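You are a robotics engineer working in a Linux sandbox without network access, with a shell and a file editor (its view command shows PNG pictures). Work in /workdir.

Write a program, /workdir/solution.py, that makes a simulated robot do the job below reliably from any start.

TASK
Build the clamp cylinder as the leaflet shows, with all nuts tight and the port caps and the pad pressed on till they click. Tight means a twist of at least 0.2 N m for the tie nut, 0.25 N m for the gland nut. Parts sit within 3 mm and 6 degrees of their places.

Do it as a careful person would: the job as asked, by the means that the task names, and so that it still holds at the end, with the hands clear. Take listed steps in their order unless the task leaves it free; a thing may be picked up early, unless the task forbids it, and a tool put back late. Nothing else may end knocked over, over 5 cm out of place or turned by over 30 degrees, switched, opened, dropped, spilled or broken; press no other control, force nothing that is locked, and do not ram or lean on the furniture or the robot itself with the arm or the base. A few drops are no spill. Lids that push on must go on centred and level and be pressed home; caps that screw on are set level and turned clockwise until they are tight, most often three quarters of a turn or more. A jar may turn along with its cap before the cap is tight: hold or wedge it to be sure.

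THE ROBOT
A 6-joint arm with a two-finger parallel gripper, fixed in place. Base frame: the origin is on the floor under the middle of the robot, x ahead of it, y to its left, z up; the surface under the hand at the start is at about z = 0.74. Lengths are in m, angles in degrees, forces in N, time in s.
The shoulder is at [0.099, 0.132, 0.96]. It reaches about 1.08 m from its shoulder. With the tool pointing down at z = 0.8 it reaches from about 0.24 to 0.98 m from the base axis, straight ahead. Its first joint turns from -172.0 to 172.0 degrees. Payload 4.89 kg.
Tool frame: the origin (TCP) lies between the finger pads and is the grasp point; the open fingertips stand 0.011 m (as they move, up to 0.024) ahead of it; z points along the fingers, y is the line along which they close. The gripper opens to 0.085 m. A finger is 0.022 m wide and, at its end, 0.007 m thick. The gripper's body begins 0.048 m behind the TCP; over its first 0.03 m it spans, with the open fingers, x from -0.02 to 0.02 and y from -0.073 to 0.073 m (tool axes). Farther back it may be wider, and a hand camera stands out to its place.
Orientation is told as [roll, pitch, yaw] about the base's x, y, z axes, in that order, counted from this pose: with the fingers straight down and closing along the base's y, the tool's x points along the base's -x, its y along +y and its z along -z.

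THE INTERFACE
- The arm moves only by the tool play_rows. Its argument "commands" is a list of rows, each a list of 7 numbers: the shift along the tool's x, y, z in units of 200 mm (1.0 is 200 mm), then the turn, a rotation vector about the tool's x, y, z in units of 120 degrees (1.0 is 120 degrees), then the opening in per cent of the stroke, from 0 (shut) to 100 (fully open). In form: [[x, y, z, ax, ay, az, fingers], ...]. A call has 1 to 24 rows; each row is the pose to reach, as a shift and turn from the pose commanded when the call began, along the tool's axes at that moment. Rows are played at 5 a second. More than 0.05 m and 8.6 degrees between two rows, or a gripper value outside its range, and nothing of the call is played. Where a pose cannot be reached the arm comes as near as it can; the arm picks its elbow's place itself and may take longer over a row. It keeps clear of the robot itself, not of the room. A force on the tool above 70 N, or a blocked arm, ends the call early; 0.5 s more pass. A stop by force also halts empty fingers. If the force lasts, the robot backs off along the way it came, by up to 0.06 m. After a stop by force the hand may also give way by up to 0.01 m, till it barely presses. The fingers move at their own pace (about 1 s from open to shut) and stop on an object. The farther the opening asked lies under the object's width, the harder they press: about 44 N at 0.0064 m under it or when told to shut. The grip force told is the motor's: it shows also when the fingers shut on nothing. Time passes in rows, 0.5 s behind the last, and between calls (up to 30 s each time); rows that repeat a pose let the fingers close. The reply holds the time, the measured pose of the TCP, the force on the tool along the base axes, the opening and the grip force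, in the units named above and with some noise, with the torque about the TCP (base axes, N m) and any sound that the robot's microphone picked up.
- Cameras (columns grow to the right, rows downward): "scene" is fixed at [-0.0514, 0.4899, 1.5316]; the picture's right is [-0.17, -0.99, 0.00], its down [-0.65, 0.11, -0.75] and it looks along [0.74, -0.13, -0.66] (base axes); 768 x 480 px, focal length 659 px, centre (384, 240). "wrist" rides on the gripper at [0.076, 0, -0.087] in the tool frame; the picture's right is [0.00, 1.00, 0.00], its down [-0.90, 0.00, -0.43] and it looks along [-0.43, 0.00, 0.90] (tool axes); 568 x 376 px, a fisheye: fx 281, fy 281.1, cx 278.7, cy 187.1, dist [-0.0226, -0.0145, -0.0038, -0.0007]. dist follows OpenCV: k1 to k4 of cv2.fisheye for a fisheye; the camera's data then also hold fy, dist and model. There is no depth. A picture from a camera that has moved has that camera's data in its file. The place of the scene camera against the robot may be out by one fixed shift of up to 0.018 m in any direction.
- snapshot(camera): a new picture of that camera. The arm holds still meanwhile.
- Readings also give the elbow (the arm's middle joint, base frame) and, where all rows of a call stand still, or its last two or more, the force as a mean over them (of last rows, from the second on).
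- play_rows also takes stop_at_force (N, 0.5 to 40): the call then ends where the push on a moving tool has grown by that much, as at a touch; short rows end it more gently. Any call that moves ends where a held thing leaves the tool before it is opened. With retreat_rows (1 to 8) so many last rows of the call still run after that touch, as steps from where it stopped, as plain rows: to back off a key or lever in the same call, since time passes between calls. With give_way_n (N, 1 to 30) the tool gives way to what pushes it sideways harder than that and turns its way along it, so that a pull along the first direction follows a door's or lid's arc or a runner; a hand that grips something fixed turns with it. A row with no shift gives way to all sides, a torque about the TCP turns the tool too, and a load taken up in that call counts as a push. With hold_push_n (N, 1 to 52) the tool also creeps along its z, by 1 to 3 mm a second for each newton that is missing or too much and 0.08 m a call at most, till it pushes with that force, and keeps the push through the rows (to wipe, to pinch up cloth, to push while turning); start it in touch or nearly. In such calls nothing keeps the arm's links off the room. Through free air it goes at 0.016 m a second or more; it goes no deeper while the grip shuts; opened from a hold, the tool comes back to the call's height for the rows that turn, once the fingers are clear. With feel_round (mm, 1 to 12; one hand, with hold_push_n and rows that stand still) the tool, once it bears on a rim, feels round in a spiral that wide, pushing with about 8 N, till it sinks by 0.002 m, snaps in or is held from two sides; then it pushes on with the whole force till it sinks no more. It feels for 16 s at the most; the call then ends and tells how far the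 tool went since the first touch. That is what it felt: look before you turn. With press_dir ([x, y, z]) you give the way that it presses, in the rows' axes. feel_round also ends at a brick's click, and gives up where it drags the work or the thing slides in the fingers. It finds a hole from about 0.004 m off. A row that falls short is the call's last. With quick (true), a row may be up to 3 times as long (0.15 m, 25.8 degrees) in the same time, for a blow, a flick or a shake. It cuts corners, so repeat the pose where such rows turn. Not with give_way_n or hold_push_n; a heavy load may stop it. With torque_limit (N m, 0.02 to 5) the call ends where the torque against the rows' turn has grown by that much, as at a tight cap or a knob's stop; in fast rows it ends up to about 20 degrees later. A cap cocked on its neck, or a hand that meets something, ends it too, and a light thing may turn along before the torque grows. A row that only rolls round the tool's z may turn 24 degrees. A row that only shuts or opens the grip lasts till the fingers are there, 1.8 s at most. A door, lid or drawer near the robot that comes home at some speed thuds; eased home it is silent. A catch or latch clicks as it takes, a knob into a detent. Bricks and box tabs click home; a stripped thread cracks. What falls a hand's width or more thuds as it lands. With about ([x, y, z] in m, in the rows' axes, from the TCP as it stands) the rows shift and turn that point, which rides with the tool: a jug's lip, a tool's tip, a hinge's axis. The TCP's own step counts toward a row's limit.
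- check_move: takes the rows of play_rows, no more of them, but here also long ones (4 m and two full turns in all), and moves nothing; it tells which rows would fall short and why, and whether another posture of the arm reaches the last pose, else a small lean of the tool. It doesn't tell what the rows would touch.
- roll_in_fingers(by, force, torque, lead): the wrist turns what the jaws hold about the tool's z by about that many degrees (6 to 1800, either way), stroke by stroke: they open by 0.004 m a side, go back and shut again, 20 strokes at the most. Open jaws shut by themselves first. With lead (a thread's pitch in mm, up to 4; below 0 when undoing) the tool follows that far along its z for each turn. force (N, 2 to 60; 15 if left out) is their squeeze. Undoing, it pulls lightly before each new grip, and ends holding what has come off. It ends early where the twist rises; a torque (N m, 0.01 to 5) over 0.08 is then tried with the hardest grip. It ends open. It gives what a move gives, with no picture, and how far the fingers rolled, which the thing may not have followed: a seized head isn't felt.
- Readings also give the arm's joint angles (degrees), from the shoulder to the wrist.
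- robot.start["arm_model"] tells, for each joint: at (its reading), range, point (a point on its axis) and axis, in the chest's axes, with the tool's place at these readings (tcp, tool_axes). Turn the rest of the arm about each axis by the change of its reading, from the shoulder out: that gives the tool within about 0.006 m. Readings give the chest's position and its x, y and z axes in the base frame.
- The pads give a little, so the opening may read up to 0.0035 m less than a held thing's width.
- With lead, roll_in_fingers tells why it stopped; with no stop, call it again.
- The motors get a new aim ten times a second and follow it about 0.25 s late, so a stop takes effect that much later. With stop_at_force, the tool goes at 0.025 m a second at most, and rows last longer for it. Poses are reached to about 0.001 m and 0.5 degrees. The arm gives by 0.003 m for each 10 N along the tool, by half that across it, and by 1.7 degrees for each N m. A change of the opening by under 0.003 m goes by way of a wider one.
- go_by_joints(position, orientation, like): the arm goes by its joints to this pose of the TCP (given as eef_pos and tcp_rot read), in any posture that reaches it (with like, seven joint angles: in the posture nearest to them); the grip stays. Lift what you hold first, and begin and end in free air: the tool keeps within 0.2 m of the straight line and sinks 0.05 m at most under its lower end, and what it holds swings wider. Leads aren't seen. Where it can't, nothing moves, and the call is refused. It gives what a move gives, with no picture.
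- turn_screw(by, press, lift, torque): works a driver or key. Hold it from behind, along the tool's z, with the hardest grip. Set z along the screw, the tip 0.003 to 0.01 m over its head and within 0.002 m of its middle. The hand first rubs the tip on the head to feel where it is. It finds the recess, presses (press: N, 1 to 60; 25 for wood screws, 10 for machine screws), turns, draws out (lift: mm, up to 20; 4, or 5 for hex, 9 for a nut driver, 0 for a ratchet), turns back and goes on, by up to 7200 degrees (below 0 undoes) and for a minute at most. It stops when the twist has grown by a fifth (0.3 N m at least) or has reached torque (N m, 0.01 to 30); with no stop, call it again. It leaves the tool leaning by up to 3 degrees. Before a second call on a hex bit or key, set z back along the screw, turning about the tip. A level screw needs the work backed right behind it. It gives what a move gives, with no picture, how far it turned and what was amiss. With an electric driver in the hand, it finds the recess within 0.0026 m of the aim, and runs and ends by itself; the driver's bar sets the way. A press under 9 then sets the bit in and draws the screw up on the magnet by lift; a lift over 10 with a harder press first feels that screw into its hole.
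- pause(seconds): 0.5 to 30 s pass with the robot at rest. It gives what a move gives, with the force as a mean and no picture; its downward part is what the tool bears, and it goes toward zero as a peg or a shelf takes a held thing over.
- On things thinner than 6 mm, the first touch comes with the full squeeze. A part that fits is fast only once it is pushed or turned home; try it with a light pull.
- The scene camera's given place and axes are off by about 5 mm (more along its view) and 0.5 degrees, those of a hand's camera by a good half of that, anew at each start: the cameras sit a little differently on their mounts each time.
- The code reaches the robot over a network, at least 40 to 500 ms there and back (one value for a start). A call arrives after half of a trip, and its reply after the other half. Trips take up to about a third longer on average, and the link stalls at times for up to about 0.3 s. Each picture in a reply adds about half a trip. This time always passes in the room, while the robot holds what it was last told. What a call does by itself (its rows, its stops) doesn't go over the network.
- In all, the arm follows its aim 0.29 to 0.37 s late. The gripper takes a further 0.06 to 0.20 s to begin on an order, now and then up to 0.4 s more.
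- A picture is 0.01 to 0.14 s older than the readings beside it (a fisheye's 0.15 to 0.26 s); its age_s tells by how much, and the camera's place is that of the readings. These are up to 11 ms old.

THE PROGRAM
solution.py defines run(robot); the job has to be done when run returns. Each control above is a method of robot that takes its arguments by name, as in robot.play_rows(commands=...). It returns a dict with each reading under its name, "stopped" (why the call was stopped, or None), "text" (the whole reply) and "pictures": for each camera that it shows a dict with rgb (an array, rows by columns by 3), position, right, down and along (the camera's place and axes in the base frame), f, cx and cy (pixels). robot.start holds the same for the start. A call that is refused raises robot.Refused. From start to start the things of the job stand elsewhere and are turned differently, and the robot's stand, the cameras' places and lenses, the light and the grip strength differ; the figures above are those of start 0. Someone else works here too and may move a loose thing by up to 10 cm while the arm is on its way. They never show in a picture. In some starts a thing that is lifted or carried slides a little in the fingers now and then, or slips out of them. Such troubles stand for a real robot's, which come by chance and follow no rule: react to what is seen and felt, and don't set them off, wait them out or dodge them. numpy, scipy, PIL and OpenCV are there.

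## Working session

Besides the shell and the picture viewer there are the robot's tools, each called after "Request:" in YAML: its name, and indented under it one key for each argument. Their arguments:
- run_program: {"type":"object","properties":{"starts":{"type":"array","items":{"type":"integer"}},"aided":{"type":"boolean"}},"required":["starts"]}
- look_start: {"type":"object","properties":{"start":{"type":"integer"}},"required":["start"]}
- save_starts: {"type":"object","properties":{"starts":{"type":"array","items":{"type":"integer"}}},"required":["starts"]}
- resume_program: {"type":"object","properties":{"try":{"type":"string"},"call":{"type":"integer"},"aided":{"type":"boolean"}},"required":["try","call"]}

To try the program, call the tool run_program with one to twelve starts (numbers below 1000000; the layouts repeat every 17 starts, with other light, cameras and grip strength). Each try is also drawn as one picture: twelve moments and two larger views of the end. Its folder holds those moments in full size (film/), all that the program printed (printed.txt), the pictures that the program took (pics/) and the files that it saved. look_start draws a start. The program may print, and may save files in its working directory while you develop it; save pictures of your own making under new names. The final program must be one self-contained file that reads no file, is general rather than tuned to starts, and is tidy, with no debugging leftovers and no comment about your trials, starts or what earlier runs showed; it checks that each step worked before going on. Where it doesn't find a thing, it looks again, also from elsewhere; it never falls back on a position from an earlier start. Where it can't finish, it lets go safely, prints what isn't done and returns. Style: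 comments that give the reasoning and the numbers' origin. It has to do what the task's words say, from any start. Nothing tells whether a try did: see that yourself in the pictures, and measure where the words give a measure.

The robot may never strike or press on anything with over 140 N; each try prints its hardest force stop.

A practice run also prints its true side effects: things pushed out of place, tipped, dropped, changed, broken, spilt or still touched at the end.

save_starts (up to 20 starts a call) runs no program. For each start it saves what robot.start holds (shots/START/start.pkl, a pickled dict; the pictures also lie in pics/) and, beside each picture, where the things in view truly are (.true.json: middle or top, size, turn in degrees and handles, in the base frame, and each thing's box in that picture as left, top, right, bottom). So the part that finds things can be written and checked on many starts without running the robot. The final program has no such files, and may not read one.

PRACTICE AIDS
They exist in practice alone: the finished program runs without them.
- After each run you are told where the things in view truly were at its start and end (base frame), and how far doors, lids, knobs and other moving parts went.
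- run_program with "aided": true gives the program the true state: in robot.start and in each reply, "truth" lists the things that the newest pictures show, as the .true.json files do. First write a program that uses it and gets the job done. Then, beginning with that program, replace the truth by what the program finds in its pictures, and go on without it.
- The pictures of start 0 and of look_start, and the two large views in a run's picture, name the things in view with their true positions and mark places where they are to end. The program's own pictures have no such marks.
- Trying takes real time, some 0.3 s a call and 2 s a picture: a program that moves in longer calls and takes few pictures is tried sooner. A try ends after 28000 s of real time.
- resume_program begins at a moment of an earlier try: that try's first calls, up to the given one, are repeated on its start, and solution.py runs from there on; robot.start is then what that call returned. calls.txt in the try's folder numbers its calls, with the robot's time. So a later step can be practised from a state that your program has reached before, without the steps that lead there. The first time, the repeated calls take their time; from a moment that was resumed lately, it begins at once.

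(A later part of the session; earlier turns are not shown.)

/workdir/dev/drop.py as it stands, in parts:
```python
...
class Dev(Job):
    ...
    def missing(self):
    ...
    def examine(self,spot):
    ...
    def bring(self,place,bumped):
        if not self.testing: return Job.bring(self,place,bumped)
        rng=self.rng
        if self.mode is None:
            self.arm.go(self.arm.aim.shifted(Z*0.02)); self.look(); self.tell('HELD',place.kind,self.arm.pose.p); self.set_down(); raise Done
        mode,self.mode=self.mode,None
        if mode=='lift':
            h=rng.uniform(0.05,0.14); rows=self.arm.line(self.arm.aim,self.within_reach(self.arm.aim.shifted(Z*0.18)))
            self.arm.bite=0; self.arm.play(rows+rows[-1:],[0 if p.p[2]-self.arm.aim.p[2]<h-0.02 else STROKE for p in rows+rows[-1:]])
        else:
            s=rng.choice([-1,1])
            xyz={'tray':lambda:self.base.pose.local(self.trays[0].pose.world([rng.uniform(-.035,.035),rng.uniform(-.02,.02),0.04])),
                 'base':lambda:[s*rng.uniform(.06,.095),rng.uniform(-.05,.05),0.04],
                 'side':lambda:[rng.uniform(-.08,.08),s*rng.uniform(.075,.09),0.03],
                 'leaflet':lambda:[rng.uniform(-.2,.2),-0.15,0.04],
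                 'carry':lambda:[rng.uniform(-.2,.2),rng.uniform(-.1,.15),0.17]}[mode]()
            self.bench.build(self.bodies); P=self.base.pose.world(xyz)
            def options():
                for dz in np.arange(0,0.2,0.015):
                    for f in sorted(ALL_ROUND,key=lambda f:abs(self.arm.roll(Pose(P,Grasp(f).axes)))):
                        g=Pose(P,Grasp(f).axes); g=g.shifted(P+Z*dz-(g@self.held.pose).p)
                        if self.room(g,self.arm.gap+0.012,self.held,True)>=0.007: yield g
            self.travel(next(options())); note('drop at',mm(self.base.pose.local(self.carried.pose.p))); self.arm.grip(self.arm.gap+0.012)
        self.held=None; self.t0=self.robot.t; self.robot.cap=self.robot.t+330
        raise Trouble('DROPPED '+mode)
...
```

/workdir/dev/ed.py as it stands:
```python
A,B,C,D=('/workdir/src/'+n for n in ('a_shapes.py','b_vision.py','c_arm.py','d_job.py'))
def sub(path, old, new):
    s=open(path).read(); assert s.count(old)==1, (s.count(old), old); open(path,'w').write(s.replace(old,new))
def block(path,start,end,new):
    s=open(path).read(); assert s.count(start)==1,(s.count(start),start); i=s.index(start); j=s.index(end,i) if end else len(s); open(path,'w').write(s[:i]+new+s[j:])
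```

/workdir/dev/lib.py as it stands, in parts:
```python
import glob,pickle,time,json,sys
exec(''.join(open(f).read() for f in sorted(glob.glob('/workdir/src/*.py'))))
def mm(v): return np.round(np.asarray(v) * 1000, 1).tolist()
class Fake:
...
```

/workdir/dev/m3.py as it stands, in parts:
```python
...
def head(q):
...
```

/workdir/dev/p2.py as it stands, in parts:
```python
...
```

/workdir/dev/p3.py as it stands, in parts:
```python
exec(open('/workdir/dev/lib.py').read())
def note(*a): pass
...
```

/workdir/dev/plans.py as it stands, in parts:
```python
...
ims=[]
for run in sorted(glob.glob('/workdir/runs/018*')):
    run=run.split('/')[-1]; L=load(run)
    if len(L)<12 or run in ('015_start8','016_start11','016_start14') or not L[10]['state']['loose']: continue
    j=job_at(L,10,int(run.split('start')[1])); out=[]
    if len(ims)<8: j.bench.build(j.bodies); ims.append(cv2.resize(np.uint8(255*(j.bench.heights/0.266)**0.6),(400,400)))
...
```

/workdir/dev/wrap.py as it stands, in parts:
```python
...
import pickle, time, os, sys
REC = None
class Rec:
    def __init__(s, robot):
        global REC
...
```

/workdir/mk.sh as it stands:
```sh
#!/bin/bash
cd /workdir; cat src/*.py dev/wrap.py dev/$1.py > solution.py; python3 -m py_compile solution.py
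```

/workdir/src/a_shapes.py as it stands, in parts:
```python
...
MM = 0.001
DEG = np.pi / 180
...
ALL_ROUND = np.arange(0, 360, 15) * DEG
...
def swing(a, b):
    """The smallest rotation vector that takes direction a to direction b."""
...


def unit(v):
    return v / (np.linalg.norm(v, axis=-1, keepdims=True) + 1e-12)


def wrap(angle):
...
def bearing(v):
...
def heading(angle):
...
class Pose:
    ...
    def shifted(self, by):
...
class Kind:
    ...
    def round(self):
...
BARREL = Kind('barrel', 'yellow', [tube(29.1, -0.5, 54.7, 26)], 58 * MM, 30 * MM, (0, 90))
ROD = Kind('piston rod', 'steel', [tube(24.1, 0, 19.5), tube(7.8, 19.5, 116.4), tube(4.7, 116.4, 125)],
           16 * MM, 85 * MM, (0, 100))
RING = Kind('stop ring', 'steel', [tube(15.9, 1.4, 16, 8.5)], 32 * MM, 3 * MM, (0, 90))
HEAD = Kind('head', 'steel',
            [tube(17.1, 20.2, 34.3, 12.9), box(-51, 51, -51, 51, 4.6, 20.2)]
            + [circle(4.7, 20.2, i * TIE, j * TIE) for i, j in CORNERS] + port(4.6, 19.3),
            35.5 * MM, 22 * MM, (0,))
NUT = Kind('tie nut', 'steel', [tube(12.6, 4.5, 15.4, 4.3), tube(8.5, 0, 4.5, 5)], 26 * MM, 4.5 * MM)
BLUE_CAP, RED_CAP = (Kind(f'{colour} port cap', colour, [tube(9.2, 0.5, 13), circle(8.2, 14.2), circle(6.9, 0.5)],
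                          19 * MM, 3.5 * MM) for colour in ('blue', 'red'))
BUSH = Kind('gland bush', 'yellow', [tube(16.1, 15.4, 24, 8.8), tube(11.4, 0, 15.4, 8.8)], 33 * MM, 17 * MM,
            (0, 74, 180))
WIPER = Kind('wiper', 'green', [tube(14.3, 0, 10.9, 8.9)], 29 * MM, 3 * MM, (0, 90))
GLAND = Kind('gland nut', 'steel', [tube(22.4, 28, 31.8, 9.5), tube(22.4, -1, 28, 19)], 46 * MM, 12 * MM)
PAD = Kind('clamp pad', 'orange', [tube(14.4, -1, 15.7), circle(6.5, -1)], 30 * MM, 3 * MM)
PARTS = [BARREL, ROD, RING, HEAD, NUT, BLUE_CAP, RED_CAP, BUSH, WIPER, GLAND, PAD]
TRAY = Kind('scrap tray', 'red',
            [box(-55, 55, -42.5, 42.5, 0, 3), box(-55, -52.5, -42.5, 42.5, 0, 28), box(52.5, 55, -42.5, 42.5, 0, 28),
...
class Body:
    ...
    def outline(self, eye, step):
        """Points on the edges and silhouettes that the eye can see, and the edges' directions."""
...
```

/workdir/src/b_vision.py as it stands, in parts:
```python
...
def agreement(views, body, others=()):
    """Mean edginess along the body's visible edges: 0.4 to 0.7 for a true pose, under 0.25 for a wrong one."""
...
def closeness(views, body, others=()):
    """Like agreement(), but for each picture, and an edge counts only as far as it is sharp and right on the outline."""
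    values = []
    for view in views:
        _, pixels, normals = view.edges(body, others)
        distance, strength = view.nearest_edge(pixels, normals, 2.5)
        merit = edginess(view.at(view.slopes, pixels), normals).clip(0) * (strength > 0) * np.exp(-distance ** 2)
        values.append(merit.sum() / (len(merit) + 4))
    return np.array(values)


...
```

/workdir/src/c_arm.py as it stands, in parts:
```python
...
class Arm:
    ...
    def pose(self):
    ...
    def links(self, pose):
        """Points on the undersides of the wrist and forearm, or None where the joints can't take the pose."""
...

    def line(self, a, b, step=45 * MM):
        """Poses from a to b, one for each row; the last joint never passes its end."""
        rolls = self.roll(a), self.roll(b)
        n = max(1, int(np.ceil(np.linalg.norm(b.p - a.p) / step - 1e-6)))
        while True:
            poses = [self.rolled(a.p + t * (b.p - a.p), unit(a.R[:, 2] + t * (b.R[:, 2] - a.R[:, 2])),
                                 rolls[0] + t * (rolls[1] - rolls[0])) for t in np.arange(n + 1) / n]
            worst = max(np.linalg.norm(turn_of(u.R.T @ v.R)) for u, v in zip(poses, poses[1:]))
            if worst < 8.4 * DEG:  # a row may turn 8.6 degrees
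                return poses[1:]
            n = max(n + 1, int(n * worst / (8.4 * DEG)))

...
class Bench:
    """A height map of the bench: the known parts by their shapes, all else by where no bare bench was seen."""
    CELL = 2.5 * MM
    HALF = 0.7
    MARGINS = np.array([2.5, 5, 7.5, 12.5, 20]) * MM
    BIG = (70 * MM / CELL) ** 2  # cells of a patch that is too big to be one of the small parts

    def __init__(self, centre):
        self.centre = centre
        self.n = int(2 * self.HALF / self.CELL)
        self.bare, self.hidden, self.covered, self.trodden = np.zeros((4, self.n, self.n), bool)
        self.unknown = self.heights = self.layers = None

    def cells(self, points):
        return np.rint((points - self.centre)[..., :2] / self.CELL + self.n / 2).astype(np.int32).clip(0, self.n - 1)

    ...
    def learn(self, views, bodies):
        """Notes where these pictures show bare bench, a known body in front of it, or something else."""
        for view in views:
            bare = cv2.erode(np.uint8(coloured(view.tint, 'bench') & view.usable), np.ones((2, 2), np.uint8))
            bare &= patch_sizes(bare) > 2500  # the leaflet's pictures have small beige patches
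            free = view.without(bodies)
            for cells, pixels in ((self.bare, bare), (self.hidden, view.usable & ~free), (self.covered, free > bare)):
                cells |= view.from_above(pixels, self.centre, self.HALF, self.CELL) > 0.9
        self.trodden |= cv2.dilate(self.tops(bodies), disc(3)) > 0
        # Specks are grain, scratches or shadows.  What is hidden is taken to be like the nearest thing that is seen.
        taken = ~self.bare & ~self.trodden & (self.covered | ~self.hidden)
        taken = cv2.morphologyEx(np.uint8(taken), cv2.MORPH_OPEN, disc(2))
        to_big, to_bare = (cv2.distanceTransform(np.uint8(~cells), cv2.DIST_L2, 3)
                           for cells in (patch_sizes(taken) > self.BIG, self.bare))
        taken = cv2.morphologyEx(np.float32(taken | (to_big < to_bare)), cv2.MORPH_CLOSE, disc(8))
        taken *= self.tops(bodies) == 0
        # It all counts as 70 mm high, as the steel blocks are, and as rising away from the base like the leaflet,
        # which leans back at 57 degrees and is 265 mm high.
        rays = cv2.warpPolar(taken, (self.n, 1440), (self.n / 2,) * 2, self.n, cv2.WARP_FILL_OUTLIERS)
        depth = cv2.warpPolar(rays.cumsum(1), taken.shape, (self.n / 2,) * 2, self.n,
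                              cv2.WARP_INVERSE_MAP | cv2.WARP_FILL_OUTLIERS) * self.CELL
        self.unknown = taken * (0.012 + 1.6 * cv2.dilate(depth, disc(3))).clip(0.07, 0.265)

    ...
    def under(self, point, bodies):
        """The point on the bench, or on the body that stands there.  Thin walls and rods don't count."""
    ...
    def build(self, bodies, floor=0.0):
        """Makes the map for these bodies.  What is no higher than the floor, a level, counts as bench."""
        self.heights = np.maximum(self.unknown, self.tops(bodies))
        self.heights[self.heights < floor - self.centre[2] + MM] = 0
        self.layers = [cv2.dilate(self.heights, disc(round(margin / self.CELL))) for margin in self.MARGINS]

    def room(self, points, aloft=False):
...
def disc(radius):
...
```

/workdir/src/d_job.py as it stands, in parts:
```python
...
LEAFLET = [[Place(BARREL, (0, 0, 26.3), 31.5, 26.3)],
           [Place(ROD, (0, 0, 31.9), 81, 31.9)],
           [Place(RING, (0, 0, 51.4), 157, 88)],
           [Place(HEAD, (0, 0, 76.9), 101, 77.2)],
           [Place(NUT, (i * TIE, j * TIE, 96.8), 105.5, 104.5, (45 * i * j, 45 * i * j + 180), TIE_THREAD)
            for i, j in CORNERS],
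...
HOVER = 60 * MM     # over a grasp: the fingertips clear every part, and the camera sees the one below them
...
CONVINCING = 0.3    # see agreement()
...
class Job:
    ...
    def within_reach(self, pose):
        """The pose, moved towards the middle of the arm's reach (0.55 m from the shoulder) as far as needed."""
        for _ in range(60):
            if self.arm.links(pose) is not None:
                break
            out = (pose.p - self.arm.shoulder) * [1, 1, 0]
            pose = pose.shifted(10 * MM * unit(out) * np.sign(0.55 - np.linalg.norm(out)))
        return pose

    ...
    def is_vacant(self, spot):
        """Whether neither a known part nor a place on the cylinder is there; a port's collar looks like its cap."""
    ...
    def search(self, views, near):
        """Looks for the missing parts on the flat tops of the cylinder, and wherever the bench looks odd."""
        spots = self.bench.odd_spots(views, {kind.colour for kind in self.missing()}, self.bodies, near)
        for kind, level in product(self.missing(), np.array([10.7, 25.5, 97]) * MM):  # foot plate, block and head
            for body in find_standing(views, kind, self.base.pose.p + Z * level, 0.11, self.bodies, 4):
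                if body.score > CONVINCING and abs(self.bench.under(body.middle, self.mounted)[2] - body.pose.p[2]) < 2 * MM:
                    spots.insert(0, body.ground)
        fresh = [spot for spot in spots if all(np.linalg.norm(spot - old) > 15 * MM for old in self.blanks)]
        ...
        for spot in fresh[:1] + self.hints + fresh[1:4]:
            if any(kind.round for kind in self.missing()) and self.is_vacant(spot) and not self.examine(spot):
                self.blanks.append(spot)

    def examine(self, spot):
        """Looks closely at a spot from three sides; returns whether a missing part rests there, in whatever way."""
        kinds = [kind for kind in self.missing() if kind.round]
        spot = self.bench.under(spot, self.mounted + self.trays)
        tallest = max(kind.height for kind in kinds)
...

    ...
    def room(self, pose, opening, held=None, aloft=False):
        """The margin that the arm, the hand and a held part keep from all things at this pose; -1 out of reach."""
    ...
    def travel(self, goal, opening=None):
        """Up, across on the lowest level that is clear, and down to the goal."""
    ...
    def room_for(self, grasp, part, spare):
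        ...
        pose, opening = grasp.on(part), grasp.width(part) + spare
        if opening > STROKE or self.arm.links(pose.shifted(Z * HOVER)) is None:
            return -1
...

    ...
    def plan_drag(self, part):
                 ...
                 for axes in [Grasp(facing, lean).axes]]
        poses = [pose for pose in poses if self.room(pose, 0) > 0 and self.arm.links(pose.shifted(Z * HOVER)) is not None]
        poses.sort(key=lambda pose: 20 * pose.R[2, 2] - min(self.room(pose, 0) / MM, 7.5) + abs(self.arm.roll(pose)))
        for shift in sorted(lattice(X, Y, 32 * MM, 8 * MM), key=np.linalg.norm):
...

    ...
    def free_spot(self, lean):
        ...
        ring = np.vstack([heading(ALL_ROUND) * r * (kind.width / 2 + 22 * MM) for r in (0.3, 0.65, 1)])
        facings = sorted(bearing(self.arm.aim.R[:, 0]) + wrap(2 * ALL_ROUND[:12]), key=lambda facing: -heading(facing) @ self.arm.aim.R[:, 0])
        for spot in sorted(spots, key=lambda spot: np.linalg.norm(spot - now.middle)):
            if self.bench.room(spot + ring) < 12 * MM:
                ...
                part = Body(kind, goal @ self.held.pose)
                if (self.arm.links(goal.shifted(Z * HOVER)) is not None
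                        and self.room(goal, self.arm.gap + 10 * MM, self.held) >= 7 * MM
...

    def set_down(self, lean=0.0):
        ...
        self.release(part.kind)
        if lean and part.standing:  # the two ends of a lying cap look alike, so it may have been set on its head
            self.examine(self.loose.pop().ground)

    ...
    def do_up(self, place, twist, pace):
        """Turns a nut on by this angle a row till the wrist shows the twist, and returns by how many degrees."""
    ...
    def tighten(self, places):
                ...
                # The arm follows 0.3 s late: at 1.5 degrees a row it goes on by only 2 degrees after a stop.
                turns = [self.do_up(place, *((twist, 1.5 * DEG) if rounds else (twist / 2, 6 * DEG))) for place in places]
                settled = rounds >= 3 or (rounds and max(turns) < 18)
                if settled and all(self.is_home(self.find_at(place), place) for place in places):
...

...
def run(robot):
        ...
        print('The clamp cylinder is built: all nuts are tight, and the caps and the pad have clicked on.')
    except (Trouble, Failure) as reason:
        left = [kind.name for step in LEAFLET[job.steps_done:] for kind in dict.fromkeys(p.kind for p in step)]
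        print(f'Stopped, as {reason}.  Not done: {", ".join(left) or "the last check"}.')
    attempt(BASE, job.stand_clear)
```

```bash
cd /workdir && python3 - <<'E'
exec(open('dev/ed.py').read())
sub(C,"""        self.layers = [cv2.dilate(self.heights, disc(round(margin / self.CELL))) for margin in self.MARGINS]
""","""        # The steel blocks overhang their feet by 10 mm.  Only the narrowest margin, the last resort, leaves that out.
        wide = np.maximum(self.heights, cv2.dilate(self.unknown, disc(4)).clip(0, self.BLOCK))
        self.layers = [cv2.dilate(wide if margin > self.MARGINS[0] else self.heights, disc(round(margin / self.CELL)))
                       for margin in self.MARGINS]
""")
sub(C,"""    BIG = (70 * MM / CELL) ** 2  # cells of a patch that is too big to be one of the small parts
""","""    BIG = (70 * MM / CELL) ** 2  # cells of a patch that is too big to be one of the small parts
    BLOCK = 70 * MM              # height of the steel blocks at the bench's ends
""")
sub(C,"""        # It all counts as 70 mm high, as the steel blocks are, and as rising away from the base like the leaflet,
        # which leans back at 57 degrees and is 265 mm high.""","""        # It all counts as being as high as the steel blocks, and as rising away from the base like the leaflet,
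        # which leans back at 57 degrees and is 265 mm high.""")
sub(C,".clip(0.07, 0.265)",".clip(self.BLOCK, 0.265)")
E
python3 dev/p3.py | grep -v "^[0-9]"; sed -e "s/runs\/018\*/runs\/019*/; s/int(run.split('start')\[1\])/int(run.split('start')[1])%17/" dev/plans.py > dev/plans19.py; python3 dev/plans19.py; python3 dev/p2.py
```

```text
blue port cap [405.1, -133.0, 7.1] 180
(Grasp(facing=np.float64(6.021385919380437), lean=np.float64(0.0), shift=0, right=0.0), 0.035)
blue port cap [390.6, -44.7, 7.1] 180
(Grasp(facing=np.float64(6.021385919380437), lean=np.float64(0.0), shift=0, right=0.0), 0.035)
019_start17 []
019_start18 []
019_start19 [('stop rin', 12, 0)]
019_start20 [('tie nut', -12, 0), ('tie nut', -12, 0)]
019_start21 [('tie nut', 20, 0), ('gland nu', 20, 0)]
019_start22 [('gland bu', 34, 0)]
019_start23 [('clamp pa', -12, 0)]
019_start24 [('red port', 12, 0)]
019_start25 [('tie nut', 12, 0), ('tie nut', 20, 0)]
019_start26 [('red port', 0, 0.006), ('wiper', 12, 0)]
019_start27 [('blue por', 27, 0)]
019_start28 [('wiper', -12, 0)]
018_start0 125 barrel 0 [409.3, -117.9, 27.3] ([330, 0, 0], 0, 74.0, 'room', 2.5, 'sight', np.True_) 0.3 s
018_start1 38 blue port cap 90 [-169.3, 221.5, 9.2] ([47, 43, 90], 0.0, 35.0, 'room', 7.5, 'sight', False) 0.1 s
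018_start1 128 wiper 0 [-63.7, -88.0, 5.4] ([330, 0, 0], 0, 45.0, 'room', 2.5, 'sight', np.True_) 0.3 s
018_start2 125 tie nut 0 [-48.4, -80.2, 7.7] ([270, -12, 0], 0, 42.0, 'room', 5.0, 'sight', False) 0.8 s
018_start9 32 clamp pad 180 [164.1, -85.6, 7.9] ([255, 0, 0], 0, 46.0, 'room', 7.5, 'sight', False) 0.5 s
018_start11 113 wiper 0 [-29.7, 94.8, 5.4] ([75, 0, 0], 0, 45.0, 'room', 5.0, 'sight', False) 0.3 s
018_start5 70 tie nut 0 [-6.1, 139.3, 7.7] ([225, 0, 0], 0, 42.0, 'room', 20.0, 'sight', np.True_) 0.4 s
018_start5 88 tie nut 0 [-238.7, -8.8, 10.7] None 5.8 s
  drag [-16.0, 16.0, 0.0]
018_start7 57 blue port cap 0 [172.3, -6.1, 7.1] ([240, 0, 0], 0, 35.0, 'room', 20.0, 'sight', np.True_) 0.4 s
```

```bash
cd /workdir && for n in $(seq 17 28); do echo -n "$n: "; grep "# grasp" runs/019_start$n/trace.txt | grep -v ", 0, 0\] 0$" | sed 's/   # grasp//' | tr '\n' ';'; echo; done; sed 's#/workdir/src/#/workdir/bak/src_019/#' dev/lib.py > /tmp/lib_old.py; sed 's#/workdir/dev/lib.py#/tmp/lib_old.py#' dev/plans19.py > /tmp/plans_old.py; python3 /tmp/plans_old.py
```

```text
17:  barrel 0 [300, 12, 0] 0.006;
18: 
19:  stop ring 0 [240, 12, 0] 0;
20:  tie nut 0 [75, -12, 0] 0; tie nut 0 [240, -12, 0] 0;
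21:  tie nut 0 [240, 20, 0] 0; gland nut 0 [210, 20, 0] 0;
22:  gland bush 0 [225, 34, 0] 0;
23:  gland bush 180 [210, 43, 90] 0.0; gland bush 74 [150, 43, 74] 0.0; clamp pad 0 [225, -12, 0] 0;
24:  red port cap 0 [210, 12, 0] 0;
25:  tie nut 0 [210, 12, 0] 0; tie nut 0 [210, 20, 0] 0;
26:  tie nut 90 [-162, 43, 90] 0.0; red port cap 0 [300, 0, 0] 0.006; gland bush 0 [240, 27, 0] 0; wiper 0 [210, 12, 0] 0;
27:  blue port cap 0 [210, 27, 0] 0;
28:  wiper 0 [120, -12, 0] 0;
019_start17 []
019_start18 []
019_start19 [('stop rin', 12, 0)]
019_start20 [('tie nut', -12, 0), ('tie nut', -12, 0)]
019_start21 [('tie nut', 20, 0), ('gland nu', 20, 0)]
019_start22 [('gland bu', 34, 0)]
019_start23 [('clamp pa', -12, 0)]
019_start24 [('red port', 12, 0)]
019_start25 [('tie nut', 12, 0), ('tie nut', 20, 0)]
019_start26 [('red port', 0, 0.006), ('wiper', 12, 0)]
019_start27 [('blue por', 27, 0)]
019_start28 [('wiper', -12, 0)]
```

```bash
cd /workdir && cat > mkfinal.sh <<'E'
#!/bin/bash
cd /workdir; cat src/*.py | grep -v '^ *note(' > ${1:-solution.py}; python3 -m py_compile ${1:-solution.py}
E
chmod +x mkfinal.sh; ./mkfinal.sh /tmp/final.py; python3 -m pyflakes /tmp/final.py 2>&1 | head; awk 'length>120{print FILENAME":"FNR": "length}' /tmp/final.py; grep -n "mm(\|note" /tmp/final.py; python3 - <<'E'
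import ast,re,collections
s=open('/tmp/final.py').read(); t=ast.parse(s)
names=collections.Counter()
for n in ast.walk(t):
    if isinstance(n,ast.Name) and isinstance(n.ctx,ast.Load): names[n.id]+=1
    if isinstance(n,ast.Attribute) and isinstance(n.ctx,ast.Load): names[n.attr]+=1
for n in ast.walk(t):
    if isinstance(n,(ast.FunctionDef,ast.ClassDef)) and not names[n.name] and not n.name.startswith('__'): print('unused',n.name)
    if isinstance(n,ast.Name) and isinstance(n.ctx,ast.Store) and not names[n.id] and n.id!='_': print('unused var',n.id,n.lineno)
    if isinstance(n,ast.Attribute) and isinstance(n.ctx,ast.Store) and not names[n.attr]: print('unused attr',n.attr,n.lineno)
    if isinstance(n,ast.FunctionDef):
        used={m.id for m in ast.walk(n) if isinstance(m,ast.Name) and isinstance(m.ctx,ast.Load)}
        for a in n.args.args:
            if a.arg not in used and a.arg!='self': print('unused arg',n.name,a.arg)
        for m in ast.walk(n):
            if isinstance(m,ast.Name) and isinstance(m.ctx,ast.Store) and m.id not in used and m.id!='_': print('unused local',n.name,m.id)
print(len(s.splitlines()))
E
grep -n "swing(" /tmp/final.py; ls v | head -50; ls start0/pics
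```

```text
python3.13: No module named pyflakes
/tmp/final.py:462: 121
/tmp/final.py:1227: 125
/tmp/final.py:1373: 122
/tmp/final.py:1447: 142
/tmp/final.py:1666: 122
1267:        """Looks whether a part is still where it was seen, and notes its place more exactly."""
unused run
unused var PARTS 166
1725
42:def swing(a, b):
a.png
b.png
lying.pkl
m0.png
m12.png
m16.png
m4.png
m8.png
map.png
p1.txt
p2.txt
show.png
000_scene.json
000_scene.png
000_wrist.json
000_wrist.png
```

View /workdir/runs/019_start26/film.png

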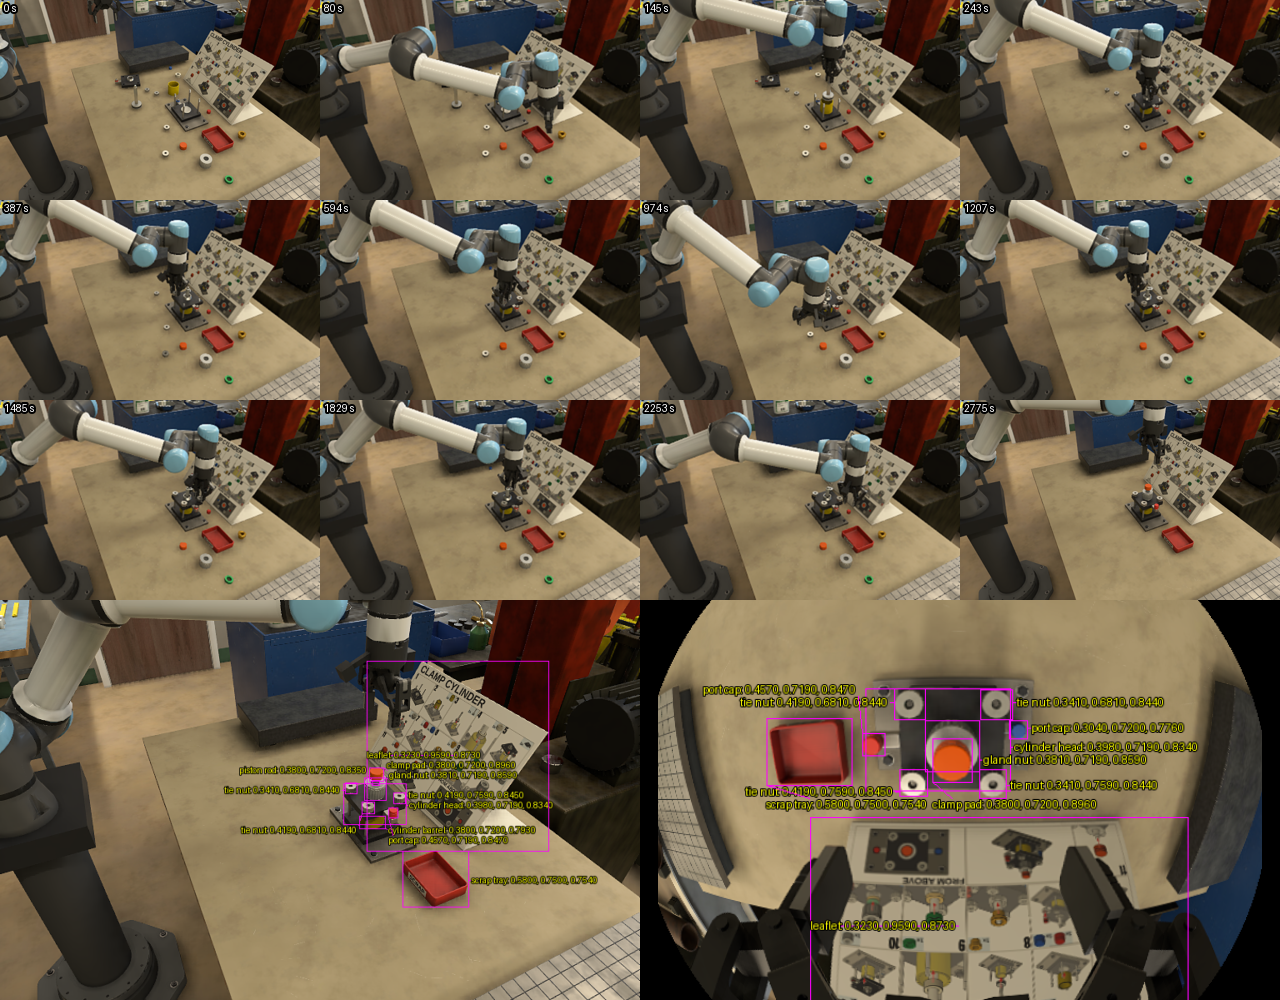

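```bash
cd /workdir && python3 - <<'E'
exec(open('dev/ed.py').read())
block(A,'def swing(a, b):','def unit(v):','')
sub(A,"PARTS = [BARREL, ROD, RING, HEAD, NUT, BLUE_CAP, RED_CAP, BUSH, WIPER, GLAND, PAD]\n","")
s=open('dev/wrap.py').read(); open('dev/wrap.py','w').write(s.replace("REC = None\n","REC = None\nPARTS = [BARREL, ROD, RING, HEAD, NUT, BLUE_CAP, RED_CAP, BUSH, WIPER, GLAND, PAD]\n",1))
s=open('dev/lib.py').read(); open('dev/lib.py','w').write(s.replace("def mm(v)","PARTS = [BARREL, ROD, RING, HEAD, NUT, BLUE_CAP, RED_CAP, BUSH, WIPER, GLAND, PAD]\ndef mm(v)",1))
s=open(D).read(); open(D,'w').write(s.replace('swing_','swing'))
sub(B,'"""Like agreement(), but for each picture, and an edge counts only as far as it is sharp and right on the outline."""',
      '"""Like agreement(), but for each picture, and an edge counts only if it is sharp and right on the outline."""')
sub(D,"""                if body.score > CONVINCING and abs(self.bench.under(body.middle, self.mounted)[2] - body.pose.p[2]) < 2 * MM:
""","""                ledge = self.bench.under(body.middle, self.mounted)
                if body.score > CONVINCING and abs(ledge[2] - body.pose.p[2]) < 2 * MM:
""")
sub(D,"""        poses = [pose for pose in poses if self.room(pose, 0) > 0 and self.arm.links(pose.shifted(Z * HOVER)) is not None]
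""","""        poses = [pose for pose in poses if self.room(pose, 0) > 0 and self.arm.reaches(pose.shifted(Z * HOVER))]
""")
sub(C,"""    def line(self, a, b, step=45 * MM):""","""    def reaches(self, pose):
        return self.links(pose) is not None

    def line(self, a, b, step=45 * MM):""")
sub(D,"if self.arm.links(pose) is not None:\n                break","if self.arm.reaches(pose):\n                break")
sub(D,"self.arm.links(pose.shifted(Z * HOVER)) is None:","not self.arm.reaches(pose.shifted(Z * HOVER)):")
sub(D,"self.arm.links(goal.shifted(Z * HOVER)) is not None","self.arm.reaches(goal.shifted(Z * HOVER))")
sub(D,"""        facings = sorted(bearing(self.arm.aim.R[:, 0]) + wrap(2 * ALL_ROUND[:12]), key=lambda facing: -heading(facing) @ self.arm.aim.R[:, 0])
""","""        facings = bearing(self.arm.aim.R[:, 0]) + np.array(sorted(range(-180, 180, 30), key=abs)) * DEG
""")
sub(D,"""                turns = [self.do_up(place, *((twist, 1.5 * DEG) if rounds else (twist / 2, 6 * DEG))) for place in places]
""","""                goal, pace = (twist, 1.5 * DEG) if rounds else (twist / 2, 6 * DEG)
                turns = [self.do_up(place, goal, pace) for place in places]
""")
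# examine with no round part missing
sub(D,"""        kinds = [kind for kind in self.missing() if kind.round]
        spot =""","""        kinds = [kind for kind in self.missing() if kind.round]  # the head is too big to be missed from high up
        if not kinds:
            return False
        spot =""")
sub(D,"if any(kind.round for kind in self.missing()) and self.is_vacant(spot) and not self.examine(spot):",
      "if self.missing() and self.is_vacant(spot) and not self.examine(spot):")
sub(D,"""        if lean and part.standing:  # the two ends of a lying cap look alike, so it may have been set on its head
""","""        # The two ends of a lying cap look alike, so it may have been set on its head.
        if lean and part.standing and part.kind.round:
""")
sub(D,"""    except (Trouble, Failure) as reason:
        left = [kind.name for step in LEAFLET[job.steps_done:] for kind in dict.fromkeys(p.kind for p in step)]
        print(f'Stopped, as {reason}.  Not done: {", ".join(left) or "the last check"}.')
""","""    except Exception as reason:  # whatever it was, the hand has to let go safely
        left = dict.fromkeys(place.kind.name for step in LEAFLET[job.steps_done:] for place in step)
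        print(f'Stopped: {reason}.  Not done: {", ".join(left) or "the last check"}.')
""")
E
./mkfinal.sh /tmp/final.py; awk 'length>120{print FILENAME":"FNR": "length}' /tmp/final.py; sed -i 's/^SEED=0/SEED=100/' dev/drop.py; python3 - <<'E'
s=open('/workdir/dev/drop.py').read()
s=s.replace("self.travel(next(options())); note(","self.travel(next(options(),self.arm.aim.shifted(Z*0.05))); note(")
open('/workdir/dev/drop.py','w').write(s)
E
./mk.sh drop; python3 dev/p2.py | cut -c1-150 | head -4
```

```text
018_start0 125 barrel 0 [409.3, -117.9, 27.3] ([330, 0, 0], 0, 74.0, 'room', 2.5, 'sight', np.True_) 0.3 s
018_start1 38 blue port cap 90 [-169.3, 221.5, 9.2] ([47, 43, 90], 0.0, 35.0, 'room', 7.5, 'sight', False) 0.1 s
018_start1 128 wiper 0 [-63.7, -88.0, 5.4] ([330, 0, 0], 0, 45.0, 'room', 2.5, 'sight', np.True_) 0.3 s
018_start2 125 tie nut 0 [-48.4, -80.2, 7.7] ([270, -12, 0], 0, 42.0, 'room', 5.0, 'sight', False) 0.7 s
```

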